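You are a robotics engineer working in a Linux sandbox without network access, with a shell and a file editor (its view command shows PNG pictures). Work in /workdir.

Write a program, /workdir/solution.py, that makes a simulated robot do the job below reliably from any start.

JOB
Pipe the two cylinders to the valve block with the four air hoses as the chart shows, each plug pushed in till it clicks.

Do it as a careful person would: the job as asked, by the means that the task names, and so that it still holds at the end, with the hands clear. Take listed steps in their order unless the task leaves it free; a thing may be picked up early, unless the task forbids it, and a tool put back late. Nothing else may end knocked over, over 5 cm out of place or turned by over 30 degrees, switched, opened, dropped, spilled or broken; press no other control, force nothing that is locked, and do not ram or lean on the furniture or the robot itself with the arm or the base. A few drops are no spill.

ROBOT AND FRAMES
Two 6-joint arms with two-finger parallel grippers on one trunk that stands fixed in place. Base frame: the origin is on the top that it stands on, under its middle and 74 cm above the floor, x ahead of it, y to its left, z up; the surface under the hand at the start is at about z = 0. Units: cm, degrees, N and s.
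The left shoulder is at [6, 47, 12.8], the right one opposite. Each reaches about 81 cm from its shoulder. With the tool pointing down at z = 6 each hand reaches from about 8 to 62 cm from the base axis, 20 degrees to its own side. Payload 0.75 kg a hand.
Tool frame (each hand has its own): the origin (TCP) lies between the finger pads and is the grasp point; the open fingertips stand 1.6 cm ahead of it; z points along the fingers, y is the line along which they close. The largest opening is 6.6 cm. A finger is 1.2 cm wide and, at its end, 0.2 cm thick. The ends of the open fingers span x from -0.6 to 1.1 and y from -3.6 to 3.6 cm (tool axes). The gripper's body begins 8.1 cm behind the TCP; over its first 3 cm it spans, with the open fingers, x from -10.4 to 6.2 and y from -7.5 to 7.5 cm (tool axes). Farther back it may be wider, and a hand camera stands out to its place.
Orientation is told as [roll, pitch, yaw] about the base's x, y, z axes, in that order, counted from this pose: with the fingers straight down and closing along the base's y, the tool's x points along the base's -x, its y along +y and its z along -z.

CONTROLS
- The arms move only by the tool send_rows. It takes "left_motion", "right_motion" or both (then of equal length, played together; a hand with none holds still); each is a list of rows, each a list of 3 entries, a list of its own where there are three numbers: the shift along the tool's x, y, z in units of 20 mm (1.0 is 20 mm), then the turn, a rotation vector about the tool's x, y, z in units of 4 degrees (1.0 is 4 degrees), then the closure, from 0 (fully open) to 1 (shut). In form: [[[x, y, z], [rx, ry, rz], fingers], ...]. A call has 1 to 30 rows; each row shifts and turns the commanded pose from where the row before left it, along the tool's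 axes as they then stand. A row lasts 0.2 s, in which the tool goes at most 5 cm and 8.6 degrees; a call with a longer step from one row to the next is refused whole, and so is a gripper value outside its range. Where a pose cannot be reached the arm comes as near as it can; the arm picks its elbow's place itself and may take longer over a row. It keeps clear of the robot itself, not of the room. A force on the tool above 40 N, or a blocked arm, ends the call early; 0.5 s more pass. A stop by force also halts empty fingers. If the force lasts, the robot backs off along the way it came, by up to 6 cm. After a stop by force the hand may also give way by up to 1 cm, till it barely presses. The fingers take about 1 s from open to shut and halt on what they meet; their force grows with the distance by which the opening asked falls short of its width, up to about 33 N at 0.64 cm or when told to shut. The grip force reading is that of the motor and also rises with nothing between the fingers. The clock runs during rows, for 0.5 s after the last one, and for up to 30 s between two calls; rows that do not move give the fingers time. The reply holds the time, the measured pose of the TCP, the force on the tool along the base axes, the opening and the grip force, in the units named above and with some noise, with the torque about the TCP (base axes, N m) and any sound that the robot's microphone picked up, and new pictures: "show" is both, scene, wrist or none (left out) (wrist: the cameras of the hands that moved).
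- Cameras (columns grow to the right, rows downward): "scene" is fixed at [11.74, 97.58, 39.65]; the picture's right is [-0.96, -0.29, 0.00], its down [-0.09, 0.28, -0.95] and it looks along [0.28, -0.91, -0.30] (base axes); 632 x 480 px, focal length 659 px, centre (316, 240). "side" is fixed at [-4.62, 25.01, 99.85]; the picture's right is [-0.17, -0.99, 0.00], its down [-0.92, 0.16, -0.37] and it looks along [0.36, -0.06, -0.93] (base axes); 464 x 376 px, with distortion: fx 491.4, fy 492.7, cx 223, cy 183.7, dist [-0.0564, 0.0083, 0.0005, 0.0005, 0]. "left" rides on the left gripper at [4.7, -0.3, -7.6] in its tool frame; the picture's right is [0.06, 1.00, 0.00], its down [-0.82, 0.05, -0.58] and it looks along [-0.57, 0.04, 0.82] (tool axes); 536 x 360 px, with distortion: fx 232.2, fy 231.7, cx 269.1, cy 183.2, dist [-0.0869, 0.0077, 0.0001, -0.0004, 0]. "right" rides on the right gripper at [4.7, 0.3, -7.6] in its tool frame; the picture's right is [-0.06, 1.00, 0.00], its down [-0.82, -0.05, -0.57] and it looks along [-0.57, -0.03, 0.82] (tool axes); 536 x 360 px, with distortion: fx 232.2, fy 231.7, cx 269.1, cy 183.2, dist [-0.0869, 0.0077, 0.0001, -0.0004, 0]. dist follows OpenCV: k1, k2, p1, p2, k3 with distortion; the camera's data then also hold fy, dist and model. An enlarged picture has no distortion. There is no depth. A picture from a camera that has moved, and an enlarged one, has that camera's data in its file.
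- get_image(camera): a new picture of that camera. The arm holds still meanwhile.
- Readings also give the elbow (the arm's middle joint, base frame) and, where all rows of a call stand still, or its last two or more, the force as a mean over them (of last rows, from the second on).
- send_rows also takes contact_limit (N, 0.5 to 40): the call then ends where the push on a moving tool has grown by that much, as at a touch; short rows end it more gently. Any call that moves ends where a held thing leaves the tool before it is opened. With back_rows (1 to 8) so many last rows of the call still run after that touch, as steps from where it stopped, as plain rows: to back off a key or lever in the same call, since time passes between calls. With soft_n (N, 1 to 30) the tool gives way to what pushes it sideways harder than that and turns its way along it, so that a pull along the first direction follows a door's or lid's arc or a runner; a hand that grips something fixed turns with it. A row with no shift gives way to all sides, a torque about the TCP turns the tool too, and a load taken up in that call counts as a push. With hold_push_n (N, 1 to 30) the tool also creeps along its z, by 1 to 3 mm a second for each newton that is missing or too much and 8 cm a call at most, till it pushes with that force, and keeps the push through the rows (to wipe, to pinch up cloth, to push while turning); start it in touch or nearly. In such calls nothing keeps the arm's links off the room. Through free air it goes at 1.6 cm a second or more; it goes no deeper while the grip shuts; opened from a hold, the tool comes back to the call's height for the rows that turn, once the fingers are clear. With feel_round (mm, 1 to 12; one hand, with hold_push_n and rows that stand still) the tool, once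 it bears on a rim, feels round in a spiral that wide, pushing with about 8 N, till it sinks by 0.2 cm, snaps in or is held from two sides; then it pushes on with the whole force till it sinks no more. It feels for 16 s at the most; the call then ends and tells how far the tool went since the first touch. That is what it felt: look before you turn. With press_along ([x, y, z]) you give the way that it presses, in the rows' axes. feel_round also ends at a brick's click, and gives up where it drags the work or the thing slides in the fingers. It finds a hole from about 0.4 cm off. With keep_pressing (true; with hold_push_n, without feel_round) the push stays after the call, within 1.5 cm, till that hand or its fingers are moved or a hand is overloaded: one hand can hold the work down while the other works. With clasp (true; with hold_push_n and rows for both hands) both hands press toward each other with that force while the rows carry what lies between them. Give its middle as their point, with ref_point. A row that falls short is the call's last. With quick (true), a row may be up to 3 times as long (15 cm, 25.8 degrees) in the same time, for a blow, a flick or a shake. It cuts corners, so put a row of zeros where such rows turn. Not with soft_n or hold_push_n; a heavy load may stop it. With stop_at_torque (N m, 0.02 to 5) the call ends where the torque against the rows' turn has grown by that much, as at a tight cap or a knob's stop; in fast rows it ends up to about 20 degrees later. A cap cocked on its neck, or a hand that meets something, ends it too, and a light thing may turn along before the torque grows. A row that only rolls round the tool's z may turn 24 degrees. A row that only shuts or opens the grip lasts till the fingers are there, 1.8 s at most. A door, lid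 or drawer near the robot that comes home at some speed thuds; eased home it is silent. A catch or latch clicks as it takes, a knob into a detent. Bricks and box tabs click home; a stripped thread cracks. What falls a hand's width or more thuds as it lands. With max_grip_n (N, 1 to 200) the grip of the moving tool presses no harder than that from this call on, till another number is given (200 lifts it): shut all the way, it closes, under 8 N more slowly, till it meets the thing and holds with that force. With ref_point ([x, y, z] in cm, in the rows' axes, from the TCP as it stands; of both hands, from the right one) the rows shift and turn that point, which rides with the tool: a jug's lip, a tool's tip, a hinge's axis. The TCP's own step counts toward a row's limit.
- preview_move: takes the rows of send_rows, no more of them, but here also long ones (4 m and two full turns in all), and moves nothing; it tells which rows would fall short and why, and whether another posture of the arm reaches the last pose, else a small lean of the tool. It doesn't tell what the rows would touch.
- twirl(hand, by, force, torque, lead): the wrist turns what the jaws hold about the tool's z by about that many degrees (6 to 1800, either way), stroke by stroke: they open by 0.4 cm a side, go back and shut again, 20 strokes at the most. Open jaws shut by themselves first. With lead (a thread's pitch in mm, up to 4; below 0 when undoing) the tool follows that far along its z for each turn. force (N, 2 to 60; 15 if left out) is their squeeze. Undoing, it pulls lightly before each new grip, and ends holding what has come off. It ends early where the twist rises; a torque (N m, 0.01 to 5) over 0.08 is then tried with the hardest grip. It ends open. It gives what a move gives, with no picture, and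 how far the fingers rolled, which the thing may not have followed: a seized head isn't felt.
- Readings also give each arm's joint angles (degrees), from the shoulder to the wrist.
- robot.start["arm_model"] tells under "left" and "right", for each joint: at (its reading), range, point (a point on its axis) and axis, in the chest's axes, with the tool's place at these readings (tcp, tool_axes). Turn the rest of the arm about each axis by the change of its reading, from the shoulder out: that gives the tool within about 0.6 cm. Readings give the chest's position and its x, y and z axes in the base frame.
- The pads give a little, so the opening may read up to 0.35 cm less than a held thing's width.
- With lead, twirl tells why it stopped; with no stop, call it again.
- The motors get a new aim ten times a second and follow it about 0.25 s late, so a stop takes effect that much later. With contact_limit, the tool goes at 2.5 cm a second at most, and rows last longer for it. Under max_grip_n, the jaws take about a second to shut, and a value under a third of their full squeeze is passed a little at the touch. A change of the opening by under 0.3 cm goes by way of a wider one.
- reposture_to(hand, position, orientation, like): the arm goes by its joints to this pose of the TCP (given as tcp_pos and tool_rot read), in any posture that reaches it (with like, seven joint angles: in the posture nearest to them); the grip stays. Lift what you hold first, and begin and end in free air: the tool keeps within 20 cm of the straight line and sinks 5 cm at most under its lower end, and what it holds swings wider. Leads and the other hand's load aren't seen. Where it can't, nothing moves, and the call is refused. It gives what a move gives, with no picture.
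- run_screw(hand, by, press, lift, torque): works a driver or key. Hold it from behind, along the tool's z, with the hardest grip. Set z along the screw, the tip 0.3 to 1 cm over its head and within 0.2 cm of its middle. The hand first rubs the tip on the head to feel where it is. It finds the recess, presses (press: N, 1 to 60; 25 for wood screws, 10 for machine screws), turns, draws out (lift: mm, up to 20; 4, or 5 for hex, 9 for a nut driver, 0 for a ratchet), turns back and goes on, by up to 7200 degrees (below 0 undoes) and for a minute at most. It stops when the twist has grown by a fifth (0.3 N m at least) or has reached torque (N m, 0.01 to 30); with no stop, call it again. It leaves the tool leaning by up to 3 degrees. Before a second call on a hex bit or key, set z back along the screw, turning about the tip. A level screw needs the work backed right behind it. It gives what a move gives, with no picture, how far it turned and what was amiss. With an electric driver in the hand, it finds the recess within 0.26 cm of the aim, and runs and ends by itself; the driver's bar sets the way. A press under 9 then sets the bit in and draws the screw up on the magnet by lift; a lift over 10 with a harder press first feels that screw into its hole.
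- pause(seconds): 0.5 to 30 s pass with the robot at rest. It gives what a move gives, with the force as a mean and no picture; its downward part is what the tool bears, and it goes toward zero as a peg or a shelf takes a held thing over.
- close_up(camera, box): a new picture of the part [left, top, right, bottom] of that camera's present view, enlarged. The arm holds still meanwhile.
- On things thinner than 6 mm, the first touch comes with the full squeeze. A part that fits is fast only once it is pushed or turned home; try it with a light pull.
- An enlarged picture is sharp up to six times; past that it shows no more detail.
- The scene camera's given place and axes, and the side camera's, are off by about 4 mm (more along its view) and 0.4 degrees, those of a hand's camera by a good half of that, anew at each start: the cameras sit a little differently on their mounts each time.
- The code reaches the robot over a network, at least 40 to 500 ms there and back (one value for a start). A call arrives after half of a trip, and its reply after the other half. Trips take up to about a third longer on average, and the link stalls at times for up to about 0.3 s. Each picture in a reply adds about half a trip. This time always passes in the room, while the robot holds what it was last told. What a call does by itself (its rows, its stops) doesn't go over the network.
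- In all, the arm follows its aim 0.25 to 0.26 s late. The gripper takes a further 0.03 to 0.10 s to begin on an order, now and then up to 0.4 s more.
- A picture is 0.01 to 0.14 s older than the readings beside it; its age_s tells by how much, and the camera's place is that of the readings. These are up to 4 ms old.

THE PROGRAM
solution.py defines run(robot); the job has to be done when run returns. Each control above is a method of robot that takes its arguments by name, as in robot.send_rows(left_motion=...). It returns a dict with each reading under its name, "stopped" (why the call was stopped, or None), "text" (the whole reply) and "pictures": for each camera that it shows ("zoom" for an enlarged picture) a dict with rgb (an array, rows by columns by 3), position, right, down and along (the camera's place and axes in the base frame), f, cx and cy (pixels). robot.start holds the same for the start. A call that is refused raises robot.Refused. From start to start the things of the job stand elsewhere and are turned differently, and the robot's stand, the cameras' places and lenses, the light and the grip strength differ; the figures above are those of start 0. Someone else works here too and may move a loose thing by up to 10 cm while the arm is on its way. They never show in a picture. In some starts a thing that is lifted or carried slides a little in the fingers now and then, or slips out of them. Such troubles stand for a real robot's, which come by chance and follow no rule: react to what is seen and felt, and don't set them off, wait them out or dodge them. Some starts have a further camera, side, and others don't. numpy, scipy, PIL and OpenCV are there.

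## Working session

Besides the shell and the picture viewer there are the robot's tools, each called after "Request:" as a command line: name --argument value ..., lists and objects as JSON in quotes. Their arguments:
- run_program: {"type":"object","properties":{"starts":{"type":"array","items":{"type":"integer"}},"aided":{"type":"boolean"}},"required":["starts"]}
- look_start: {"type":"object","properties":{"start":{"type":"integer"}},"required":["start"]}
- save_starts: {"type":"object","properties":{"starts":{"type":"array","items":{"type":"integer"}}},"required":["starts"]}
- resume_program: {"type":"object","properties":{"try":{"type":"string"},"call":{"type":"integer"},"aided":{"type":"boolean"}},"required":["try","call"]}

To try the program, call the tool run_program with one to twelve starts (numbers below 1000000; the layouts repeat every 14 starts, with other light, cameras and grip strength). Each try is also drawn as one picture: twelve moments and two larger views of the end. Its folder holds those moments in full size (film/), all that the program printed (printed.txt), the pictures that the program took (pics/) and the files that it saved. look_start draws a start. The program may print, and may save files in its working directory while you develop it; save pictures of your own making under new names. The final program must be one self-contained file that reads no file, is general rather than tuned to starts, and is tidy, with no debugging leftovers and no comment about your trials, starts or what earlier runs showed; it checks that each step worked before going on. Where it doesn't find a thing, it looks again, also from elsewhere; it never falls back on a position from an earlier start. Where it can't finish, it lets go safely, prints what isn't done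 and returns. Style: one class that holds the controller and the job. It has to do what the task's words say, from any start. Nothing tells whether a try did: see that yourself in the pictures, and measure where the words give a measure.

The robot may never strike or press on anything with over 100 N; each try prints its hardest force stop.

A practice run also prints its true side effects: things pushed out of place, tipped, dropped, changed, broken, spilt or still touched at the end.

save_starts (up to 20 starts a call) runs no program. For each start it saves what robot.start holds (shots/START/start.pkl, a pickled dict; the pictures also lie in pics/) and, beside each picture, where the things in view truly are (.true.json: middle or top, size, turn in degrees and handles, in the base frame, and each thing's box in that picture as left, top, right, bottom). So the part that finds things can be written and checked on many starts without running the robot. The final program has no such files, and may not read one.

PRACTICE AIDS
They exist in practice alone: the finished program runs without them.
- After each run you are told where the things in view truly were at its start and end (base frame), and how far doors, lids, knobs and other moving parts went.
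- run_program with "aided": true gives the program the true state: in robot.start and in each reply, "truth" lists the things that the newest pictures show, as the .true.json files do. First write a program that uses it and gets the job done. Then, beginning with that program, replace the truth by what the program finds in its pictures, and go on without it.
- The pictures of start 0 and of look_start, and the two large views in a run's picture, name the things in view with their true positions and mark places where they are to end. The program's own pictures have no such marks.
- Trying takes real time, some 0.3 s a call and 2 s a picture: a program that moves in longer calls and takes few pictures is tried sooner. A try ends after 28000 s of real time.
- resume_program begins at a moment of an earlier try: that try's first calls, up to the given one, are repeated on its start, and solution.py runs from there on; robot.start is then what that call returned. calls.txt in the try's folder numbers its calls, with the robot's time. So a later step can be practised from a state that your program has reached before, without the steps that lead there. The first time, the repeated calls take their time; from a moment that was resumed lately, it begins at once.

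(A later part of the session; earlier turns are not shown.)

```bash
cd /workdir/dev; cat p4_job.py
```

```text
from p3_arm import *


class Job(Arm):

    # The chart

    def on_chart(self, spots):
        """Points of the board, given as (to the left, up the board)."""
        place, axes = self.board()
        return place + np.insert(spots, 0, 0, axis=-1) @ axes.T

    def chart_trials(self, view, spots, around, reach, counts):
        """Trial poses of the chart, and for each the pixels at which the spots of the board would show."""
        trials = around + lattice(*np.c_[np.negative(reach), reach], np.broadcast_to(counts, 3))
        local = np.insert(spots.reshape(-1, 2), 0, 0, axis=-1) @ spin(1, CHART_LEAN).T
        turns = Rotation.from_rotvec(trials * UP, degrees=True).as_matrix()
        points = (trials * (1 - UP))[:, None] + local @ turns.transpose(0, 2, 1)
        return trials, project(view, self.origin + points @ self.plate_axes.T)

    def sight_dots(self, view):
        """Finds the chart by its eight dots and returns the colour of each port, or None."""
        blur = view.focal[0] / 130
        inks = np.dstack([cv2.GaussianBlur(tint(view.rgb, colour)[1], (0, 0), blur) for colour in COLOURS])
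        probes = np.array(list(CHART_DOTS.values()))[:, None] + [(0, 0), *product((0.9, -0.9), repeat=2)]
        best = self.chart
        for reach, counts in (((10.5, 15, 24), (29, 41, 25)), ((1, 1, 4), 11)):
            trials, pixels = self.chart_trials(view, probes, best, reach, counts)
            seen = sample(inks, pixels).reshape(len(trials), 2, 4, 5, 4)
            dots = seen[..., 0, :] - seen[..., 1:, :].mean(-2)
            winner = dots.max(2).sum((1, 2)).argmax()
            best = trials[winner]
        picks = [linear_sum_assignment(-group) for group in dots[winner]]
        weakest = min(group[pick].min() for group, pick in zip(dots[winner], picks))
        self.note('chart', best, round(weakest, 2))
        if weakest < 0.35:
            return None
        self.chart = self.other.chart = best
        return dict(zip(CHART_DOTS, (COLOURS[k] for pick in picks for k in pick[1])))

    def read_chart(self):
        for pose in self.reachable(CHART_POSES):
            self.closure = 0.0
            self.travel(*self.rise(), pose)
            colours = self.sight_dots(self.look(self.on_chart(np.array([0.0, 17.0])), 1.4))
            if colours:
                return colours
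        raise RuntimeError('the chart could not be read')

    def trace_chart(self, views):
        """Measures the chart's pose more closely, on the lower border of the bright board."""
        border = np.array([(y, 0.45, 0, 1) for y in range(-20, 21)]
                          + [(side * CHART_HALF_WIDTH, up, -side, 0) for side in (-1, 1) for up in range(1, 11)])
        for reach, gap in (((2, 2, 4), 0.4), ((0.4, 0.4, 0.8), 0.15)):
            probes = np.array([border[:, :2] + border[:, 2:] * gap, border[:, :2] - border[:, 2:] * gap])
            scores = 0
            for view in views:
                trials, pixels = self.chart_trials(view, probes, self.chart, reach, 17)
                light = np.log(cv2.GaussianBlur(view.rgb.mean(-1), (0, 0), 0.8) + 10)
                shown = in_picture(view, pixels) & (sample(covered(view, self.fingers_in(view), 6), pixels) < 0.5)
                inner, outer = np.split(np.where(shown, sample(light, pixels), np.nan), 2, axis=1)
                scores = scores + np.nansum(np.clip(inner - outer, -0.4, 0.4), axis=1)
            self.chart = self.other.chart = trials[scores.argmax()]
        self.note('traced', self.chart, round(scores.max(), 1))

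    def chart_floor(self):
        """The middle of the chart's lower edge, and level axes: backward, to the left and up."""
        place, axes = self.board()
        return place, axes @ spin(1, -CHART_LEAN)

    def caught_hoses(self):
        """Colour and side of each plug behind the line of the chart's lower edge: its hose may run under it."""
        views = []
        self.closure = 0.0
        for pose in self.reachable(EDGE_POSES):
            self.travel(*self.rise(), pose)
            views.append(self.look())
        self.trace_chart(views)
        place, axes = self.chart_floor()
        caught = set()
        for view in views:
            for colour in set(COLOURS) - set(self.seated.values()):
                for score, centre, _ in self.loose_plugs(view, colour):
                    behind, aside, _ = (centre - place) @ axes
                    if score > 0.75 and -0.5 < behind < 12 and abs(aside) < CHART_HALF_WIDTH + 12:
                        self.note('edge', colour, round(score, 2), behind, aside)
                        caught.add((colour, np.sign(aside)))
        return sorted(caught)

    # Freeing a hose that is caught under the board

    def find_catch(self, view, colour, cell=0.08):
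        """Where a hose goes in under the board, and holds on it as (cost, spot, way, opening), or None."""
        place, axes = self.chart_floor()
        back, aside = np.meshgrid(np.arange(-14, -0.05, cell), np.arange(-38, 38, cell))
        floor = place + np.dstack([back, aside, np.full_like(back, HOSE_RADIUS)]) @ axes.T
        pixels = project(view, floor)
        shown = in_picture(view, pixels) & (sample(covered(view, self.fingers_in(view), 3), pixels) < 0.5)
        inks = {ink: ndimage.binary_opening(shown & (sample(tint(view.rgb, ink)[1], pixels) > least))
                for ink, least in zip(COLOURS, (0.95, 0.45, 0.45, 0.45))}
        mask = inks.pop(colour)
        self.dbg = sample(view.rgb, pixels), mask, inks
        touching = mask & (back > -0.45) & (abs(aside) < CHART_HALF_WIDTH - 0.2)
        if not touching.any():
            return None
        hose, others = floor[mask], floor[np.any(list(inks.values()), 0)]

        def around(points, spot, radius):
            return points[np.linalg.norm(points - spot, axis=1) < radius]

        one_sided, entry = max(((np.linalg.norm(around(hose, end, 2).mean(0) - end), end)
                                for end in floor[touching][[0, -1]]), key=lambda end: end[0])
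        self.note('catch', round(one_sided, 2), (entry - place) @ axes)
        if one_sided < 0.6:
            return None
        holds = []
        for point in around(hose, entry, 15.5)[::30]:
            piece = around(hose, point, 1.3)
            spot = piece.mean(0)
            _, spreads, ways = np.linalg.svd(piece - spot, full_matrices=False)
            reach, gap = np.linalg.norm(spot - entry), np.linalg.norm(others - spot, axis=1).min(initial=2)
            if len(piece) > 100 and spreads[0] > 3 * spreads[1] and reach > 5:
                way = ways[0] * np.sign(ways[0] @ (spot - entry))
                opening = max(2 * min(gap, (place - spot) @ axes[:, 0] - 1) - 1.4, 1)
                holds.append((-min(gap, 1.2) - 0.1 * reach, spot, way, opening))
        return entry, sorted(holds, key=lambda hold: hold[0])

    def look_for_catch(self, colour):
        """Looks along this arm's half of the board, and again from further out if the hose shows no end there."""
        self.closure = 0.0
        for aside in (8, 16):
            poses = list(self.reachable((self.chart[0] - back, self.sign * (aside + out), 21, self.sign * yaw, tilt)
                                        for back, out, yaw, tilt in CATCH_POSES))
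            self.travel(*poses[:1])
            view = self.look()
            for _ in range(2):
                self.trace_chart([view])
            catch = self.find_catch(view, colour)
            if catch:
                return catch
        return None

    def towing(self, spot, height, heading):
        """A pose that holds the hose over a spot, with its loose end toward heading, or None."""
        turns = [grip_axes(level(heading), np.cross(level(heading), UP), angle) for angle in range(GRIP_ANGLE, 121, 10)]
        poses = [(np.r_[spot[:2], height] - axes[:, 2] * GRIP_AHEAD, axes) for axes in turns]
        poses = [pose for pose in poses if self.posture(*pose) is not None]
        return max(poses, key=lambda pose: min(self.room(*pose, 1)[0], 1.5), default=None)

    def tow(self, *steps):
        self.travel(*filter(None, (self.towing(*step) for step in steps)), arches=(0,))

    def take_hose(self, entry, holds, outward):
        """Takes the hose and carries it round its entry till it lies back on itself. Returns where it was taken."""
        for _, spot, way, opening in holds:
            reach = np.linalg.norm(spot - entry)
            swing = (heading_of(spot - entry) - outward + 180) % 360 - 180
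            steps = [(entry + level(outward + swing * share) * reach * 0.8, reach * 0.3, outward + swing * share)
                     for share in (0.75, 0.6, 0.4) if abs(swing) > 50]
            steps.append((entry + self.chart_floor()[1] @ [-4.5, self.sign * reach * 0.75, 0], TOW_HEIGHT, outward))
            grasp = self.plan_grasp(spot + UP * 0.3, way, opening)
            if grasp is None or abs(grasp.skew) > 12 or not all(self.towing(*step) for step in steps[-2:]):
                continue
            self.note('hold', (spot - self.origin) @ self.plate_axes, way, grasp.cost, grasp.opening)
            self.closure = 1 - (grasp.opening + 0.3) / FULL_OPENING
            self.travel((grasp.place + UP * 7, grasp.axes))
            self.line(grasp.place + UP * 2.2, grasp.axes, step=1.0)
            self.set_down(UP * GRIP_AHEAD, spot + UP * 0.15)
            self.grip(0)
            self.relax()
            self.shift(UP * 1.5)
            if not 0.07 < self.opening() < 1:
                break
            self.tow(*steps)
            return spot
        raise RuntimeError('the hose could not be taken')

    def plan_pinch(self, ways):
        """Finds poses above this arm's side edge of the board, beside it and round it."""
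        backward, _, upward = self.board()[1].T
        for depth, yaw in ways:
            axes = spin(2, self.sign * yaw) @ frame_of(-upward, backward * self.sign)
            around = self.on_chart(np.array([self.sign * (CHART_HALF_WIDTH - depth), 10.5]))
            beside = around - axes[:, 2] * (depth + 6)
            above = beside + [-4, 0, 9]
            if all(self.posture(place, axes) is not None for place in (above, beside, around)):
                self.note('pinch', depth, yaw, self.posture(around, axes) - self.offsets)
                return SimpleNamespace(above=above, beside=beside, around=around, axes=axes)
        raise RuntimeError('the edge of the chart is out of reach')

    def holds_chart(self):
        """A hold that has once slid down the board counts as lost."""
        if self.opening() < 0.12 or self.pose()[0][2] < self.pinch_height - 0.8:
            self.pinch_height = np.inf
        return self.pinch_height < np.inf

    def hold_chart(self, pinch):
        self.closure, self.pinch_height = 0.0, np.inf
        self.travel((pinch.above, pinch.axes))
        for place in (pinch.beside, pinch.around):
            self.line(place, pinch.axes, step=1.5)
        self.grip(0)
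        self.pinch_height = self.pose()[0][2]
        if not self.holds_chart():
            raise RuntimeError('the chart could not be held')

    def brace_chart(self):
        """Holds the chart down, so that the table takes a share of the pull, and leans outward on it."""
        self.lead(self.bend(self.joints(), np.zeros(3), 18) + [-3.5 * self.sign, 0, 0, 0, 0, 0])

    def slide_chart(self, pinch, short):
        self.relax()
        goal = np.r_[pinch.around[:2] - [short, 0], self.pose()[0][2]], pinch.axes
        for pose in poses_between(self.pose(), goal, 2):
            if self.holds_chart():
                self.follow([self.inverse(*pose)])
        self.relax()

    def leave_chart(self, pinch, short):
        with suppress(*self.troubles):
            self.slide_chart(pinch, short)
        self.grip(FULL_OPENING)
        self.line(pinch.beside, pinch.axes, step=1.5)
        self.travel((pinch.above, pinch.axes))
        self.rest()

    def restore_chart(self, home, allowed):
        """Looks where the chart stands and, if it was dragged along, slides it home by its side edge."""
        self.read_chart()
        for _ in range(3):
            off = self.chart - home
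            if np.hypot(*off[:2]) + 0.17 * abs(off[2]) < allowed:
                break
            pinch = self.plan_pinch([SQUARE_PINCH, *PINCHES])
            try:
                self.hold_chart(pinch)
                self.chart = home
                pinch = self.plan_pinch([SQUARE_PINCH, *PINCHES])
            except self.troubles as trouble:
                self.report(trouble)
            self.leave_chart(pinch, 0)
            self.read_chart()

    def haul(self, heading, far):
        """Pulls the held hose until it gives, rocking it where it sticks, and rising over what lies beyond the
        edge of the work. Neither arm is led further than its base joint bears. Tells whether the hose came free."""
        way, start = level(heading), self.where(UP * GRIP_AHEAD)
        strained = slack = stuck = 0
        for _ in range(60):
            if not self.other.holds_chart():
                raise RuntimeError('the chart has slipped in the fingers')
            pull, gone = -self.force() @ way, (self.where(UP * GRIP_AHEAD) - start) @ way
            if abs(self.lag[0]) > 4.5 and max(pull, self.other.force()[2]) < 6:
                self.lag = self.other.lag = np.zeros(6)
                raise RuntimeError('the arms have given way')
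            hardest = min(23, 17 + 4 * (MOST_LAG - abs(self.other.lag[0])))
            spare = min((hardest - pull) / 4, MOST_LAG - abs(self.lag[0]))
            strained, stuck = max(strained, pull), (stuck + 1) * (spare < 1)
            slack = (slack + 1) * (pull < 8 and abs(self.lag[0]) < 1.5)
            self.note('haul', round(gone, 1), round(pull, 1), round(spare, 1), self.lag[0].round(1), self.other.lag[0].round(1), self.opening(), self.other.opening(), self.other.plate_spot(self.other.pose()[0]), self.other.force(), self.other.lag)
            step = way * (gone + np.clip(spare, -0.5, 2)) + np.cross(way, UP) * -self.sign * 2.5 * (stuck % 4 > 1)
            beyond = WORK_EDGE - 1 - self.plate_spot(start + step)[1]
            pose = self.towing(start + step, TOW_HEIGHT + np.clip(1.5 * beyond, 0, 5.5), heading)
            if pose is None or self.opening() < 0.04 or slack > 2 and (strained > 10 or gone > far):
                break
            q = self.inverse(*pose)
            q[0] = np.clip(q[0], *(self.joints()[0] - self.lag[0] + np.array([-MOST_LAG, MOST_LAG])))
            self.follow([q])
            self.shot()
        return slack > 0 and self.opening() > 0.04 and self.other.holds_chart()

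    def work_loose(self, heading, far, pinch):
        """Hauls in up to three goes. Between them the hose is given slack and the chart is set back."""
        start = self.pose()[0]
        for go in range(3):
            try:
                if go:
                    back, far = start - self.pose()[0], 16
                    self.shift(back * 10 / max(np.linalg.norm(back), 10))
< truncated lines 280-616 >
...= place + level(heading_of(self.port(anchor) - place)) * 6
        return (self.first_reachable((np.r_[place[:2], z], axes) for z in (TRAVEL_HEIGHT, 17, 14))
                + self.first_reachable([self.hover(self.port(name), self.plan_entry(name), 13)]))

    # Plugging in

    def entry_axes(self, heading):
        return grip_axes(-UP, np.cross(UP, level(heading))) @ grip_axes(self.held.along, np.eye(3)[1]).T

    def plan_entry(self, name, near=None):
        """The heading of the hand for pushing the held plug straight down into a port."""
        best = None
        wanted, weight = (-100 if name.startswith('LID') else -25, 0.02) if near is None else (near, 0.06)
        for heading in range(-120, 46, 5):
            axes = self.entry_axes(heading)
            place = self.port(name) + UP * 1.2 - axes @ self.held.centre
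            back = place - axes[:, 2] * 4
            postures = [self.posture(spot, axes) for spot in (place, back, back + UP * 9, place + UP * 10)]
            if any(q is None for q in postures):
                continue
            body, fingers = self.room(place, axes, 2.4)
            cost = (abs(heading - wanted) * weight + 2 * max(0, 2.5 - body) + 3 * max(0, 0.6 - fingers)
                    + max(0, 1.5 - self.room(back, axes, 2.4)[0]) + 0.1 * max(0, 35 - postures[0][4]))
            if body > 0.3 and fingers > 0 and (best is None or cost < best[0]):
                best = cost, heading
        self.note('entry', name, best)
        if best is None:
            raise RuntimeError('the plug sits too awkwardly in the fingers')
        return best[1]

    def hover(self, top, heading, height):
        axes = self.entry_axes(heading)
        return top + UP * height - axes @ self.held.tip, axes

    def sight_port(self, name, top, doubt):
        """Measures the held plug and the port under it in one picture and returns the port's middle."""
        view = self.look((self.where(self.held.centre - self.held.along) + top) / 2, 2.2)
        self.check_hold(self.wanted[name], view)
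        fit = fit_port(view, top, doubt, self.held.hulls)
        self.note('port', fit.centre - self.port(name), round(fit.support, 2), 'tip', self.where(self.held.tip) - fit.centre, 'tilt', self.pose()[1] @ self.held.along * 57, view=view, fits=[self.held, fit])
        return fit.centre if fit.support > 0.3 else top

    def enter(self, top):
        """Lowers the pin into the port, feeling round for it if need be. Tells whether it is in."""
        tip = self.held.tip
        for step in (0.45 - self.depth(top), 0.25, 0.25, 0.25):
            self.follow([self.joints() + self.dip(tip)[1] * step])
            self.note('sunk', self.where(tip) - top)
            if self.depth(top) > 0.3 or self.force()[2] > 5.5:
                break
        if self.depth(top) < 0.3:
            self.call('send_rows', left_motion=[[[0, 0, 0], [0, 0, 0], 1]] * 5, hold_push_n=7, feel_round=3,
                      press_along=(self.reading()[1].T @ -UP).tolist())
            self.lag = np.zeros(6)
            self.note('FELT', self.where(tip) - top)
        miss = self.where(tip) - top
        return miss[2] < -0.3 and np.hypot(*miss[:2]) < 0.6

    def bear(self, start, push):
        """Bears straight down on the held plug with a force, or pulls it up. Each joint is led by as much as
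        the load bends it, and only the shoulder moves on from the posture start."""
        shoulder = np.eye(6)[1]
        self.lead((start - self.joints()) * (1 - shoulder) + np.sign(push) * JOINT_PLAY * shoulder
                  + self.bend(start, self.held.tip, push))

    def depth(self, top):
        return (top - self.where(self.held.tip))[2]

    def press(self, top, clicks):
        """Presses the plug till it has clicked and is home."""
        start, since_click = self.joints(), 0
        for push in (8, 12, 15, 18, 20, 22, 24):
            clicked = self.clicks > clicks
            if self.depth(top) > (0.93 if clicked else 1.3) or since_click > 1:
                break
            self.bear(start, push)
            since_click += clicked and push > 8
            self.note('push', push, self.where(self.held.tip) - top, self.joints() - start, clicked)

    def pull_up(self, top):
        start = self.joints()
        for pull in (8, 14, 19, 24, 27, 30):
            if self.depth(top) > 0.3:
                self.bear(start, -pull)
        self.relax()
        if self.depth(top) > 0.3:
            raise RuntimeError('the plug does not come out')
        for _ in range(2):
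            self.nudge(self.held.tip, UP * np.clip(self.depth(top) + 1.4, 0, 1.2))

    def release(self, name):
        self.seated[name] = self.wanted[name]
        self.tried.clear()
        self.grip(2.4)
        self.shift(-self.pose()[1][:, 2] * 4, step=1.5)
        self.shift(UP * 9)

    def insert(self, name, via):
        heading = self.plan_entry(name)
        top = self.port(name)
        place, axes = self.hover(top, heading, 9)
        self.travel(*via, (place - level(heading) * 2, axes))
        self.check_hold(self.wanted[name])
        earlier, heading = heading, self.plan_entry(name, heading)
        if abs(heading - earlier) > 10:
            self.travel(self.hover(top, heading, 9))
        self.line(*self.hover(top, heading, 1.8), step=2.0)
        clicks = self.clicks
        for _ in range(3):
            top = self.sight_port(name, top, 0.6)
            if angle_between(self.pose()[1] @ self.held.along, -UP) > 3:
                self.line(*self.hover(top, heading, 1.2), step=1.0)
            self.creep(self.held.tip, top, 0.7, within=0.2, tries=3)
            top = self.sight_port(name, top, 0.3)
            self.creep(self.held.tip, top, 0.35)
            self.note('aim', self.where(self.held.tip) - top)
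            if self.enter(top):
                self.press(top, clicks)
            self.note('RESULT', name, self.clicks > clicks, self.where(self.held.tip) - top, self.lag)
            self.relax()
            if self.clicks > clicks:
                break
            self.sight_port(name, top, 0.3)
            self.pull_up(top)
        else:
            raise RuntimeError(f'the plug did not click into {name}')
        self.release(name)

    # Checking and mending

    def check_port(self, name):
        """Tells whether the right plug stands in a port, and whether it is home. Looks from several sides if not."""
        shows = []
        spots = [(*(PORTS[name] - level(yaw)[:2] * 17.5), TRAVEL_HEIGHT, yaw, 5) for yaw in CHECK_HEADINGS]
        for pose in self.reachable(spots):
            if min(self.room(*pose, 1)) < 2:
                continue
            self.closure = 1 - 1 / FULL_OPENING
            self.travel(*self.rise(), pose)
            view = self.look(self.port(name) + UP, 5)
            seen = colour_over_port(view, self.wanted[name], self.port(name), (0.32, 0.38, 0.44, 0.5, 1.7, 2.0, 2.3))
            self.note('check', name, seen, round(angle_between(view.place - self.port(name), UP)), view=view)
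            shows.append(seen[4:].min() > 0.6)
            if any(shows) and seen[:4].min() > 0.6:
                return True, True
        return sum(shows) >= min(max(len(shows), 1), 2), False

    def take_standing(self, name):
        """Takes the plug that stands in a port, the way it was put there."""
        self.expect_hold()
        top = self.port(name)
        place, axes = self.hover(top, self.plan_entry(name), -0.7)
        back = place - axes[:, 2] * 4
        self.closure = 1 - 2.4 / FULL_OPENING
        self.travel(*self.rise(), (back + UP * 9, axes))
        self.line(back, axes, step=1.5)
        self.line(place, axes, step=1.0)
        self.creep(self.held.tip, top - UP * 0.7, 0, within=0.12, tries=4)
        self.grip(0)
        self.relax()
        self.check_hold(self.wanted[name])

    def reseat(self, name):
        self.seated.pop(name, None)
        try:
            self.take_standing(name)
            self.press(self.port(name), self.clicks)
        finally:
            self.relax()
            self.release(name)

    def replug(self, name):
        """Lays a hose's free end out afresh, by way of the end that is in a port."""
        self.seated.pop(name)
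        try:
            self.take_standing(name)
            self.pull_up(self.port(name))
            self.check_hold(self.wanted[name])
        except RuntimeError:
            self.relax()
            self.release(name)
            raise
        self.pops = 0
        self.insert(name, self.swing_tail(name, *self.rise()))

    # The job

    def anchor(self, name):
        """The port that already holds the other end of a port's hose, or None."""
        return next((other for other in self.seated if other != name and self.seated[other] == self.wanted[name]), None)

    def lay_down(self, name, x, way=1, angle=GRIP_ANGLE):
        """Lays a port's plug down where it is easy to take, pointing to the left."""
        anchor = self.anchor(name)
        y, heading = (min(PORTS[anchor][1] + 22, 33), 65) if anchor else (33, 90)
        yaw = heading - 180 * (way > 0)
        self.travel(*self.rise(), *self.waypoints(*((x, y, z, yaw, angle - 90) for z in (TRAVEL_HEIGHT, 2.2))))
        self.grip(2.4)
        self.shift(UP * 6)

    def let_go(self, name, x):
        """Lays down a plug that the hand may hold, and leaves the hand open in free air."""
        with suppress(*self.troubles):
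            self.relax()
            if self.closure == 1 and self.opening() > 0.8:
                return self.lay_down(name, x)
        with suppress(*self.troubles):
            self.grip(2.4)
            self.shift(UP * 6)

    def stray_hoses(self, names):
        """Those of the ports whose hose shows no plug to the left of where the loops will hang."""
        self.closure = 0.0
        for pose in self.reachable(SURVEY_POSES[:3]):
            if names:
                self.travel(*self.rise(), pose)
                view = self.look()
                names = [name for name in names if not any(
                    score > 0.8 and self.plate_spot(centre)[1] > LOOPS_EDGE
                    for score, centre, _ in self.loose_plugs(view, self.wanted[name]))]
        return names

    def gather(self, names):
        """Draws stray hoses over to the left before further loops are made over them."""
        for name in self.stray_hoses(names):
            self.note('STRAY', name)
            for x in (18, 15, 21):
                try:
                    plug = self.find_plug(self.wanted[name])
                    if plug and self.plate_spot(plug.centre)[1] < LOOPS_EDGE:
                        grasp = self.take(self.wanted[name], plug, True)
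                        self.travel(*self.slide_out())
                        self.lay_down(name, x, grasp.way, grasp.angle)
                    break
                except self.troubles as trouble:
                    self.report(trouble)
                    self.let_go(name, x)

    def connect(self, name, attempt):
        colour, anchor, x = self.wanted[name], self.anchor(name), (18, 15, 21)[attempt % 3]
        try:
            plug = self.find_plug(colour)
            if plug:
                grasp = self.take(colour, plug, attempt < CHOOSY_ATTEMPTS)
                if not grasp.firm:
                    self.lay_down(name, x, grasp.way, grasp.angle)
                elif anchor:
                    self.insert(name, self.lift_tail(name, anchor))
                else:
                    self.insert(name, self.swing_tail(name, *self.slide_out()))
            elif self.check_port(name)[0]:
                self.reseat(name)
            elif anchor and self.check_port(anchor)[0]:
                self.replug(anchor)
            elif anchor:
                del self.seated[anchor]
            else:
                raise RuntimeError(f'no {colour} plug was found within reach')
        except self.troubles as trouble:
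            self.report(trouble)
            self.let_go(name, x)

    def connect_all(self, stuck):
        """Does one hose after the other, and goes back to any that was heard to come out again."""
        colours = [self.wanted[name] for name in ORDER]
        names = sorted(ORDER, key=lambda name: colours.index(self.wanted[name]))
        attempts = Counter(dict.fromkeys(stuck, ATTEMPTS))
        while True:
            if self.pops:
                self.pops = 0
                self.seated = {name: colour for name, colour in self.seated.items() if self.check_port(name)[0]}
            left = [name for name in names if name not in self.seated and attempts[self.wanted[name]] < ATTEMPTS]
            if not left:
                return
            colour = self.wanted[left[0]]
            if not attempts[colour]:
                self.gather([name for name in names[::2] if name in left[1:] and not self.anchor(name)])
            self.connect(left[0], attempts[colour])
            attempts[colour] += 1

    def check_all(self):
        """Looks at each port, presses a raised plug home again, and returns the ports that are not right."""
        wrong = []
        for name in sorted(PORTS, key=lambda name: PORTS[name][1]):
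            stands, home = self.check_port(name)
            if stands and not home:
                try:
                    self.reseat(name)
                except self.troubles as trouble:
                    self.report(trouble)
                stands, home = self.check_port(name)
            self.seated.pop(name, None)
            if stands:
                self.seated[name] = self.wanted[name]
            if not home:
                wrong.append(name)
        return wrong

    def survey(self):
        self.other.line(np.array([25, -40, 25.0]), FINGERS_DOWN)
        self.find_plate((np.array([x, y, 30.0]), FINGERS_DOWN) for x, y in PLATE_SPOTS)
        self.other.adopt(np.r_[np.zeros(11), self.calibration[11:]])
        self.wanted = self.read_chart()

    def free_hoses(self):
        """Returns the colours of the hoses that stay caught."""
        return [colour for colour, side in self.caught_hoses()
                if not self.free_hose(colour, self if side == self.sign else self.other)]

    def run(self):
        wrong = None
        for _ in range(4):
            try:
                if not self.wanted:
                    self.survey()
                wrong = None
                self.connect_all(self.free_hoses())
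                wrong = self.check_all()
                if not wrong:
                    break
            except self.troubles as trouble:
                self.report(trouble)
                self.relax()
        for arm in (self.other, self):
            with suppress(*self.troubles):
                arm.rest()
        print('DONE', self.seated, self.pops)
        if wrong is None:
            wrong = [name for name in PORTS if name not in self.seated]
        if wrong:
            print('Not done: the plugs for', ', '.join(wrong))
```

```bash
cd /workdir/dev; sed -n 270,620p p4_job.py
```

```text
        return slack > 0 and self.opening() > 0.04 and self.other.holds_chart()

    def work_loose(self, heading, far, pinch):
        """Hauls in up to three goes. Between them the hose is given slack and the chart is set back."""
        start = self.pose()[0]
        for go in range(3):
            try:
                if go:
                    back, far = start - self.pose()[0], 16
                    self.shift(back * 10 / max(np.linalg.norm(back), 10))
                    self.other.slide_chart(pinch, CHART_CREEP)
                self.other.brace_chart()
                if self.haul(heading, far):
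                    return True
            except self.troubles as trouble:
                self.report(trouble)
            self.relax()
            if self.opening() < 0.04 or not self.other.holds_chart():
                break
        return False

    def draw_out(self, entry, holds):
        """A caught hose sticks fast along its length, but slides sideways when it is pulled back on itself.
        So this hand draws it off the board's corner while the other holds the chart, then lays it down in front.
        Tells whether it came free."""
        place, axes = self.chart_floor()
        ahead, out = heading_of(axes[:, 0]), axes[:, 1] * self.sign
        corner = place + out * CHART_HALF_WIDTH
        outward, inward = ahead + self.sign * (90 + PULL_ANGLE), ahead - self.sign * 95
        pinch = self.other.plan_pinch(PINCHES)
        spot = self.take_hose(entry, holds, outward)
        reach, left = np.linalg.norm(spot - entry), np.linalg.norm(corner - entry)
        self.shot()
        try:
            self.other.hold_chart(pinch)
            self.shot()
            if not self.work_loose(outward, reach * 0.3 + left + 8, pinch):
                self.grip(2)
                return False
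            clear = corner - axes[:, 0] * 14 + out * 10
            self.relax()
            self.tow((clear + out * 4, 25, ahead + 180 - self.sign * 55), (clear, 38, ahead + 180 - self.sign * 15))
            self.shot()
        finally:
            self.other.leave_chart(pinch, CHART_CREEP)
        lane = corner - axes[:, 0] * 8
        ways = ([(lane + out * 5, 35, inward - self.sign * 100)],
                [(lane - out * 6, 22, inward - self.sign * twist) for twist in (35, 100)],
                [(lane + axes[:, 0] * 2 - out * far, 1.2, inward) for far in range(32, 0, -6)])
        self.tow(*(step for steps in ways for step in [step for step in steps if self.towing(*step)][:1]))
        return True

    def try_freeing(self, colour):
        """One go at a hose. Tells whether it came free, or None if it is not caught."""
        self.other.rest()
        if not self.sightings:
            self.find_plate(self.reachable(RIGHT_PLATE_POSES))
        catch, free = self.look_for_catch(colour), False
        if catch is None:
            return None
        try:
            free = self.draw_out(*catch)
        except self.troubles as trouble:
            self.report(trouble)
            self.relax()
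        self.grip(2)
        self.shift(UP * 8)
        return free

    def free_hose(self, colour, arm):
        """Lets an arm work at a hose, and sees that the chart keeps its place. Tells whether the hose lies free."""
        home = self.chart
        for _ in range(6):
            try:
                free = arm.try_freeing(colour)
            finally:
                self.other.rest()
            if free is not None:
                self.restore_chart(home, 4 if free else 2)
            if free is not False:
                return True
        return False

    def rest(self):
        self.closure = 0.0
        self.travel(*self.rise(), (np.array([25, 40 * self.sign, 25]), FINGERS_DOWN))

    def shot(self):
        pass

    # Taking a plug

    def fingers_in(self, view):
        return view.tool[0] + finger_points(self.opening()) @ view.tool[1].T

    def loose_plugs(self, view, colour):
        """Plugs of a colour on the table or the plate as (score, centre, along)."""
        board = lattice((-CHART_HALF_WIDTH, CHART_HALF_WIDTH), (0.6, CHART_LENGTH), (0, 0), (9, 9, 1))[:, :2]
        ports = [self.port(name) + box_corners([-0.9, 0.9, -0.9, 0.9, -0.5, 2.8 * (name in self.seated)])
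                 for name in PORTS]
        hidden = np.maximum(covered(view, [self.on_chart(board), *ports]), covered(view, self.fingers_in(view), 3))
        fittings = covered(view, [self.origin + box_corners(box) @ self.plate_axes.T for box in FITTINGS])
        self.dbg = hidden
        plugs = []
        for score, centre, along in find_lying_plugs(view, colour, hidden, fittings):
            raised = centre + (view.place - centre) * FITTINGS[0, 5] / (view.place - centre)[2]
            spot = self.plate_spot(raised)[:2]
            on_plate = (spot > FITTINGS[0, 0:4:2] - 1).all() and (spot < FITTINGS[0, 1:4:2] + 1).all()
            plugs.append((score, raised if on_plate else centre, along))
        return plugs

    def plan_grasp(self, centre, along, least_opening=2.0, angles=FIRM_ANGLES):
        """The easiest way to take a lying plug, or None. The jaws may stand skew; they turn the plug as they shut."""
        best = None
        for skew, angle, lean in product((0, 12, -12, 22, -22, 32, -32, 42, -42), angles, (0, 8, -8, 16, -16)):
            cost = abs(angle - GRIP_ANGLE) * 0.15 * (angle in FIRM_ANGLES) + lean ** 2 * 0.012 + abs(skew) * 0.1
            if best and cost >= best.cost:
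                continue
            opening, aim = least_opening + abs(skew) * 0.04, spin(2, skew) @ along
            axes = turn(aim, lean) @ grip_axes(aim, np.cross(aim, UP), angle)
            place = centre - along * 0.15 - axes[:, 2] * GRIP_AHEAD
            if any(self.posture(place + UP * z, axes) is None for z in (0, 7)):
                continue
            body, fingers = np.min([self.room(place + UP * z, axes, opening) for z in (0.3, 1.2, 2.1)], 0)
            cost += 3 * max(0, 1.4 - body) + 3 * max(0, 0.6 - fingers)
            if body > 0.5 and fingers > 0.1 and (best is None or cost < best.cost):
                best = SimpleNamespace(cost=cost, place=place, axes=axes, opening=opening, skew=skew, angle=angle)
        return best

    def plan_any_grasp(self, centre, along):
        """A firm grasp, which will do for plugging in, or else one that serves to lay the plug down elsewhere."""
        for way, angles in ((1, FIRM_ANGLES), (1, OTHER_ANGLES), (-1, (GRIP_ANGLE, *OTHER_ANGLES))):
            grasp = self.plan_grasp(centre, along * way, angles=angles)
            if grasp:
                grasp.way, grasp.firm = way, angles == FIRM_ANGLES
                return grasp
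        return None

    def rise(self):
        place, axes = self.pose()
        for height in (TRAVEL_HEIGHT, 17, 14, 11):
            goal = np.r_[place[:2], height]
            if place[2] < height - 1 and self.posture(goal, axes) is not None:
                return [(goal, axes)]
        return []

    def measure_lying(self, colour, centre, along, doubt):
        """Measures a plug from close by, and how much of other hoses lies beside its barrel, ahead of it and behind."""
        view = self.look(centre, 3)
        hulls = [cv2.convexHull(project(view, finger[:12]).astype(np.float32)) for finger in self.fingers_in(view)]
        fit = fit_lying_plug(view, colour, centre, along, doubt, hulls)
        if fit.support < 0.18 or fit.centre[2] < -0.5:
            self.note('lying', None, view=view, fits=[fit])
            return None
        fit.along = unit(fit.along * (1 - UP))
        axes = frame_of(fit.along, np.cross(UP, fit.along))
        free = 1 - covered(view, [*self.fingers_in(view), fit.centre + turned(BARREL) @ axes.T], 3)
        inks = {other: tint(view.rgb, other)[1] * free for other in COLOURS[1:]}

        def clutter(lengthwise, across, colours):
            spots = fit.centre + lattice(lengthwise, across, (-0.35, -0.35), (9, 25, 1)) @ axes.T
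            seen = np.max([sample(inks[other], project(view, spots.reshape(25, 9, 3))) for other in colours], 0)
            return (seen > 0.5).mean() * np.ptp(across)

        others = [other for other in inks if other != colour]
        fit.beside = clutter((-0.9, 0.9), (-1.4, 1.4), others)
        fit.ahead, fit.behind = clutter((2.3, 3.3), (-0.7, 0.7), others), clutter((-3.3, -2.3), (-0.7, 0.7), others)
        self.note('lying', fit.centre, fit.along, round(fit.support, 2), 'clutter', np.array([fit.beside, fit.ahead, fit.behind]), view=view, fits=[fit])
        return fit

    def part_hoses(self, plug, ends):
        """Sets the nearly shut fingers down at one end of a plug and opens them, to sweep other hoses aside.
        Returns the end at which that could be done: 1 for the pin's, -1 for the hose's, else None."""
        for end, opening in product(ends, (3.6, 2.4)):
            grasp = self.plan_grasp(plug.centre + plug.along * (3.05 * end + 0.15), plug.along, opening)
            if grasp and abs(grasp.skew) < 15 and np.linalg.norm(turn_between(self.pose()[1], grasp.axes)) < 45:
                self.closure = 1 - 0.7 / FULL_OPENING
                self.line(grasp.place + UP * 2.2, grasp.axes, step=1.0)
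                self.set_down(UP * GRIP_AHEAD, grasp.place + grasp.axes[:, 2] * GRIP_AHEAD)
                self.grip(opening + 0.8)
                self.shift(UP * 4)
                return end
        return None

    def set_down(self, point, aim):
        """Lowers the fingers in steps, and no further than to where they meet something."""
        self.creep(point, aim + UP, 0.4, within=0.15, tries=2)
        for height in (0.6, 0, -0.05):
            if self.force()[2] < 13:
                self.nudge(point, aim + UP * height - self.where(point))
        self.note('down', self.where(point) - aim)
        if (self.where(point) - aim)[2] > 0.8:
            raise RuntimeError('the fingers are blocked on their way down')

    def close_in(self, colour, centre, along):
        """Brings the open hand over a plug and measures it from there. It may have been moved meanwhile."""
        parted = []
        for _ in range(7):
            grasp = self.plan_any_grasp(centre, along)
            if grasp is None:
                return None
            self.closure = 0.0
            far = np.linalg.norm(self.pose()[0] - centre) > 12
            self.travel(*(self.rise() if far else []), (grasp.place + UP * 7, grasp.axes))
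            seen = [(score - 0.03 * np.linalg.norm(at - centre), at, way)
                    for score, at, way in self.loose_plugs(self.look(), colour)]
            score, at, way = max(seen, key=lambda plug: plug[0], default=(0, centre, along))
            self.note('near', round(score, 2), at, way)
            if score < 0.55:
                return None
            if np.linalg.norm(at - centre) < 2 and angle_between(way, along) < 25:
                plug = self.measure_lying(colour, at, way, 0.6)
                if plug is None or plug.beside < 0.06 or len(parted) > 2:
                    return plug
                ends = (-1, 1) if plug.ahead > plug.behind + 0.05 else (1, -1)
                parted.append(self.part_hoses(plug, sorted(ends, key=parted.count)))
                if parted[-1] is None:
                    return plug
            centre, along = at, way
        return None

    def check_hold(self, colour, view=None):
        """Measures the plug between the fingers, and notes which other hoses show right beside it."""
        if not 0.95 < self.opening() < 1.4:
            raise RuntimeError('the plug is not between the fingers')
        view = self.in_hand(view or self.look(self.where(HELD_CENTRE), 2.5))
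        fit = fit_held_plug(view, colour, self.held.centre, self.held.along)
        fit.tip = fit.centre + fit.along * PLUG_HALF
        fit.shallow = (fit.centre - HELD_CENTRE) @ np.cross(HELD_ALONG, np.eye(3)[1])
        barrel = [fit.centre + turned(BARREL) @ frame_of(fit.along, np.eye(3)[1]).T]
        inside, round_it = covered(view, barrel) > 0, covered(view, barrel, 18) > 0
        inks = {ink: tint(view.rgb, ink)[1] > 0.5 for ink in COLOURS}
        fit.company = {ink for ink in COLOURS[1:] if ink != colour and inks[ink][round_it].sum() > 120}
        self.note('held', fit.centre - HELD_CENTRE, round(angle_between(fit.along, UP), 1), round(fit.along[1] * 57, 1), np.array([fit.support, fit.metal, fit.shallow, inks[colour][inside].mean()]), fit.company or '', view=view, fits=[fit])
        if fit.support < 0.15 or inks[colour][inside].mean() < 0.25:
            raise RuntimeError('the plug is not seen between the fingers')
        off = np.linalg.norm(fit.centre - HELD_CENTRE - HELD_ALONG * 0.25)
        if not 38 < angle_between(fit.along, UP) < 85 or off > 0.8:
            raise RuntimeError('the plug has slipped in the fingers')
        self.held = fit

    def expect_hold(self):
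        self.held = SimpleNamespace(centre=HELD_CENTRE, along=HELD_ALONG, tip=HELD_CENTRE + HELD_ALONG * PLUG_HALF)

    def carries_other_hose(self, colour, along):
        """Tells whether a hose that shows beside the lifted plug stays there when the hand moves."""
        company = self.held.company
        aside = np.cross(UP, along)
        aside = aside * np.sign(aside[0])
        for step in (UP - aside * 2.5, UP * 2 - along * 2.5, UP * 2 + aside * 1.5):
            if company:
                self.shift(step)
                self.check_hold(colour)
                company = company & self.held.company
        return bool(company)

    def take(self, colour, plug, choosy):
        """Picks a plug up and returns the grasp."""
        grasp = self.plan_any_grasp(plug.centre, plug.along)
        if grasp is None:
            raise RuntimeError('the plug is out of reach')
        self.note('grasp', round(grasp.cost, 1), grasp.skew, grasp.angle, grasp.way)
        if np.linalg.norm(turn_between(self.pose()[1], grasp.axes)) > 35:
            self.travel((grasp.place + UP * 7, grasp.axes))
        self.closure = 1 - grasp.opening / FULL_OPENING
        self.line(grasp.place + UP * 2.2, grasp.axes, step=1.0)
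        closer = self.measure_lying(colour, plug.centre, plug.along, 0.3)
        centre = closer.centre if closer and closer.support > 0.6 * plug.support else plug.centre
        self.set_down(UP * GRIP_AHEAD, np.r_[centre[:2], max(centre[2], 0.4)] - plug.along * 0.15)
        self.grip(0)
        self.shift(UP * 7)
        if not grasp.firm:
            return grasp
        self.expect_hold()
        self.check_hold(colour)
        if self.pops or choosy and self.carries_other_hose(colour, plug.along):
            self.shift(UP * (centre[2] + 2 - self.where(HELD_CENTRE)[2]))
            self.grip(4)
            raise RuntimeError('another hose was taken along')
        if choosy and self.held.shallow > 0.3:
            raise RuntimeError('the plug is not held well')
        return grasp

    def sighted_plugs(self, colour):
        """Loose plugs of a colour that the hand can take, as seen from one place after another. A hose is best
        begun at its left end, away from the finished loops. A plug that was twice tried in vain is passed over."""
        anchors = [self.port(name) for name in self.seated if self.seated[name] == colour]
        awkward = []
        for pose in self.reachable(SURVEY_POSES):
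            self.closure = 0.0
            self.travel(*self.rise(), pose)
            handy = []
            for score, centre, along in self.loose_plugs(self.look(), colour)[:4]:
                y = self.plate_spot(centre)[1]
                tries = sum(np.linalg.norm(centre - spot) < 1.2 for spot in self.tried)
                tethered = all(np.linalg.norm(centre - anchor) < HOSE_LENGTH for anchor in anchors)
                grasp = score > 0.7 and y > WORK_EDGE and tries < 2 and tethered and self.plan_any_grasp(centre, along)
                if score > 0.62: self.note('plug', round(score, 2), self.plate_spot(centre), round(heading_of(along)), tries, grasp and (round(grasp.cost, 1), grasp.firm))
                if grasp:
                    rank = min(score, 1.05) + 0.003 * y - 0.02 * grasp.cost - 0.2 * tries - 0.1 * (not grasp.firm)
                    easy = (anchors or y > LOOPS_EDGE) and (grasp.firm or score > 0.95)
                    (handy if easy else awkward).append((rank, centre, along))
            yield from sorted(handy, key=lambda plug: plug[0])[-1:]
        yield from sorted(awkward, key=lambda plug: plug[0])[-1:]

    def find_plug(self, colour):
        for _, centre, along in self.sighted_plugs(colour):
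            self.tried.append(centre)
            plug = self.close_in(colour, centre, along)
            if plug:
                return plug
        self.tried.clear()
        return None

    def first_reachable(self, poses):
        for pose in poses:
            if self.posture(*pose) is not None and min(self.room(*pose, 3)) > 1:
                return [pose]
        return []

    def waypoints(self, *spots):
        """Poses over the plate, each moved ahead or tilted as far as its reach needs."""
        return [pose for spot in spots for pose in self.first_reachable(
            self.over_plate(*np.add(spot, (dx, 0, 0, 0, tilt))) for dx in (0, 2, 4, 7) for tilt in (0, 8, 16))]

    def slide_out(self):
        """Poses that draw a hose from under the others and lift it: lengthwise to the left, though not over the
        table's edge, or else forward from under the finished loops."""
        place, axes = self.pose()
        x, y, _ = self.plate_spot(place)
        if y < LOOPS_EDGE:
            return [pose for z in (10, 24) for pose in self.first_reachable(
                (self.on_plate(ahead, y, z), axes) for ahead in (23, 21, 19, x))]
        return self.waypoints((np.clip(x, 14, 20), 44, 4.5, -90, -30), (np.clip(x, 14, 20) - 2, 37, 24, -90, -30))

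    def swing_tail(self, name, *first):
        """Lifts the hose till it hangs. Returns the poses that then trail it toward a port, taut,
        so that its free end comes to lie where the hand can take it."""
        *hang, heading = TRAILS[name]
        yaw, trail = min(heading, 52), PORTS[name] + level(heading)[:2] * 16
        self.travel(*first, *self.waypoints((13, 26, 39, -20, 20), (*hang, 37, yaw, 22)))
        return self.waypoints((*trail, max(22, 37 - 0.45 * np.linalg.norm(hang - trail)), yaw, 22))

    def lift_tail(self, name, anchor):
        """Poses that carry the free end of a hose, whose other end is in the port anchor, over the finished loops."""
        place, axes = self.pose()
        place = place + level(heading_of(self.port(anchor) - place)) * 6
        return (self.first_reachable((np.r_[place[:2], z], axes) for z in (TRAVEL_HEIGHT, 17, 14))
                + self.first_reachable([self.hover(self.port(name), self.plan_entry(name), 13)]))

    # Plugging in
```

```bash
cd /workdir/dev; cat exp_slip.py exp_free.py stub.py build.py; cat chartfin.py hauls.py
```

```text
from exp_free import *
class S(F):
    """injects a loss of hold"""
    k=[0]
    def go(s):
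        s.k[0]=0; S.no=int(os.getcwd().split('start')[-1]); F.go(s)
    def shot(s):
        s.k[0]+=1
        mode=(S.no//14)%2
        when={5:6}.get(S.no%14,[12,22,17][(S.no//28)%3])
        if s.k[0]==when and mode==0:
            a=s.other
            s.note('INJECT',a.side)
            a.grip(2.5 if S.no in (10,66,60,5,94) else 1.2); a.grip(0)
            s.call('get_image',camera='scene')
        elif s.k[0]%6==0: s.call('get_image',camera='scene')
from devlog import *
class F(X):
    def run(s):
        s.survey()
        print('stuck',s.free_hoses())
        s.rest();s.call('get_image',camera='scene')
        for pose in s.reachable(SURVEY_POSES[:1]): s.travel(pose);s.look()
        print('DONE')
    n=[0]
    def shot(s):
        s.n[0]+=1
        if s.n[0]%4==0: s.call('get_image',camera='scene')
import sys; sys.path.insert(0,'/workdir/dev')
from devlog import *
def run(robot): X(robot).go()
"""Concatenates the dev parts into the one-class program."""
import re,sys,ast
parts=[open(f'/workdir/dev/{n}.py').read() for n in ('p1_geo','p2_see','p3_arm','p4_job')]
s='\n\n'.join(re.sub(r'^from p\d_\w+ import \*\n+','',p).rstrip('\n')+'\n' for p in parts)
s=s.replace('\n\nclass Job(Arm):\n\n','\n').replace('class Arm:','class HoseFitter:')
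s=re.sub(r'    def (note|shot)\(self.*\n        pass\n\n','',s)
s=re.sub(r'^ *(if .*: )?self\.(note\(|shot\(|dbg = ).*\n','',s,flags=re.M)
s=re.sub(r"^ *(global DBG|print\('DONE').*\n",'',s,flags=re.M)
s=re.sub(r', dbg=\(.*\)\)\n',')\n',s)
s=re.sub(r'\n{3,}(    )',r'\n\n\1',s)
s=open('/workdir/dev/head.txt').read()+s+'\n\ndef run(robot):\n    HoseFitter(robot).run()\n'
t=ast.parse(s)
names={}
for n in ast.walk(t):
    if isinstance(n,ast.Name): names.setdefault(n.id,[0,0])[isinstance(n.ctx,ast.Load)]+=1
    if isinstance(n,ast.Attribute): names.setdefault(n.attr,[0,0])[isinstance(n.ctx,ast.Load)]+=1
    if isinstance(n,ast.FunctionDef): names.setdefault(n.name,[0,0])[0]+=1
    if isinstance(n,ast.alias): names.setdefault(n.asname or n.name,[0,0])[0]+=1
print('unused:',[k for k,(a,b) in names.items() if not b and k not in('_','__init__')])
for f in ast.walk(t):
    if isinstance(f,ast.FunctionDef):
        st={n.id for n in ast.walk(f) if isinstance(n,ast.Name) and isinstance(n.ctx,ast.Store)}|{n.name for n in ast.walk(f) if isinstance(n,ast.ExceptHandler) and n.name}|{a.arg for a in f.args.args}
        ld={n.id for n in ast.walk(f) if isinstance(n,ast.Name) and isinstance(n.ctx,ast.Load)}
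        if st-ld-{'_','self'}: print('unused in',f.name,st-ld-{'_','self'})
print('long:',[i+1 for i,l in enumerate(s.split('\n')) if len(l)>120],'lines',s.count('\n'))
open(sys.argv[1] if len(sys.argv)>1 else '/workdir/dev/built.py','w').write(s)
from off2 import *
import os,sys
for pat in sys.argv[1:]:
  for run in sorted(glob.glob(f'/workdir/runs/{pat}*')):
    name=os.path.basename(run)
    if not os.path.exists(run+'/log.pkl'): continue
    L=logof(name)
    C=[(i,np.r_[t['centre'][:2],t['yaw']]) for i,o in enumerate(L,1) for t in o.get('truth') or [] if t['name']=='air line chart']
    if not C: continue
    H=[o for o in L if o['tag'].startswith('haul') and o['call']=='send_rows']
    d=np.array([c-C[0][1] for _,c in C])
    if H or abs(d).max()>.5: print(name,int(name.split('start')[1])%14,'hauls',len(H),'final',d[-1].round(1),'max',d[abs(d[:,:2]).sum(1).argmax()].round(1),'est',L[-1]['chart'].round(1))
import sys,glob,re
for pre in sys.argv[1:]:
  for f in sorted(glob.glob(f'/workdir/runs/{pre}*/trace.txt')):
    t=open(f).read()
    if '> haul' not in t: continue
    n=int(f.split('start')[1].split('/')[0]);print('==',f.split('/')[3],'layout',n%14)
    row=[]
    for l in t.split('\n'):
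        if l.startswith('    > haul'):
            w=l.split();row.append(f'{float(w[2]):.0f}:{float(w[3]):.0f}({abs(float(w[5])):.1f},{abs(float(w[6])):.1f})')
        elif re.match(r'    > (catch|pinch|hold|TROUBLE|edge)',l) or 'leave_chart' in l:
            if row: print('   ',' '.join(row));row=[]
            if 'leave_chart' not in l: print(l[:110])
        if 'RESULT' in l: break
```

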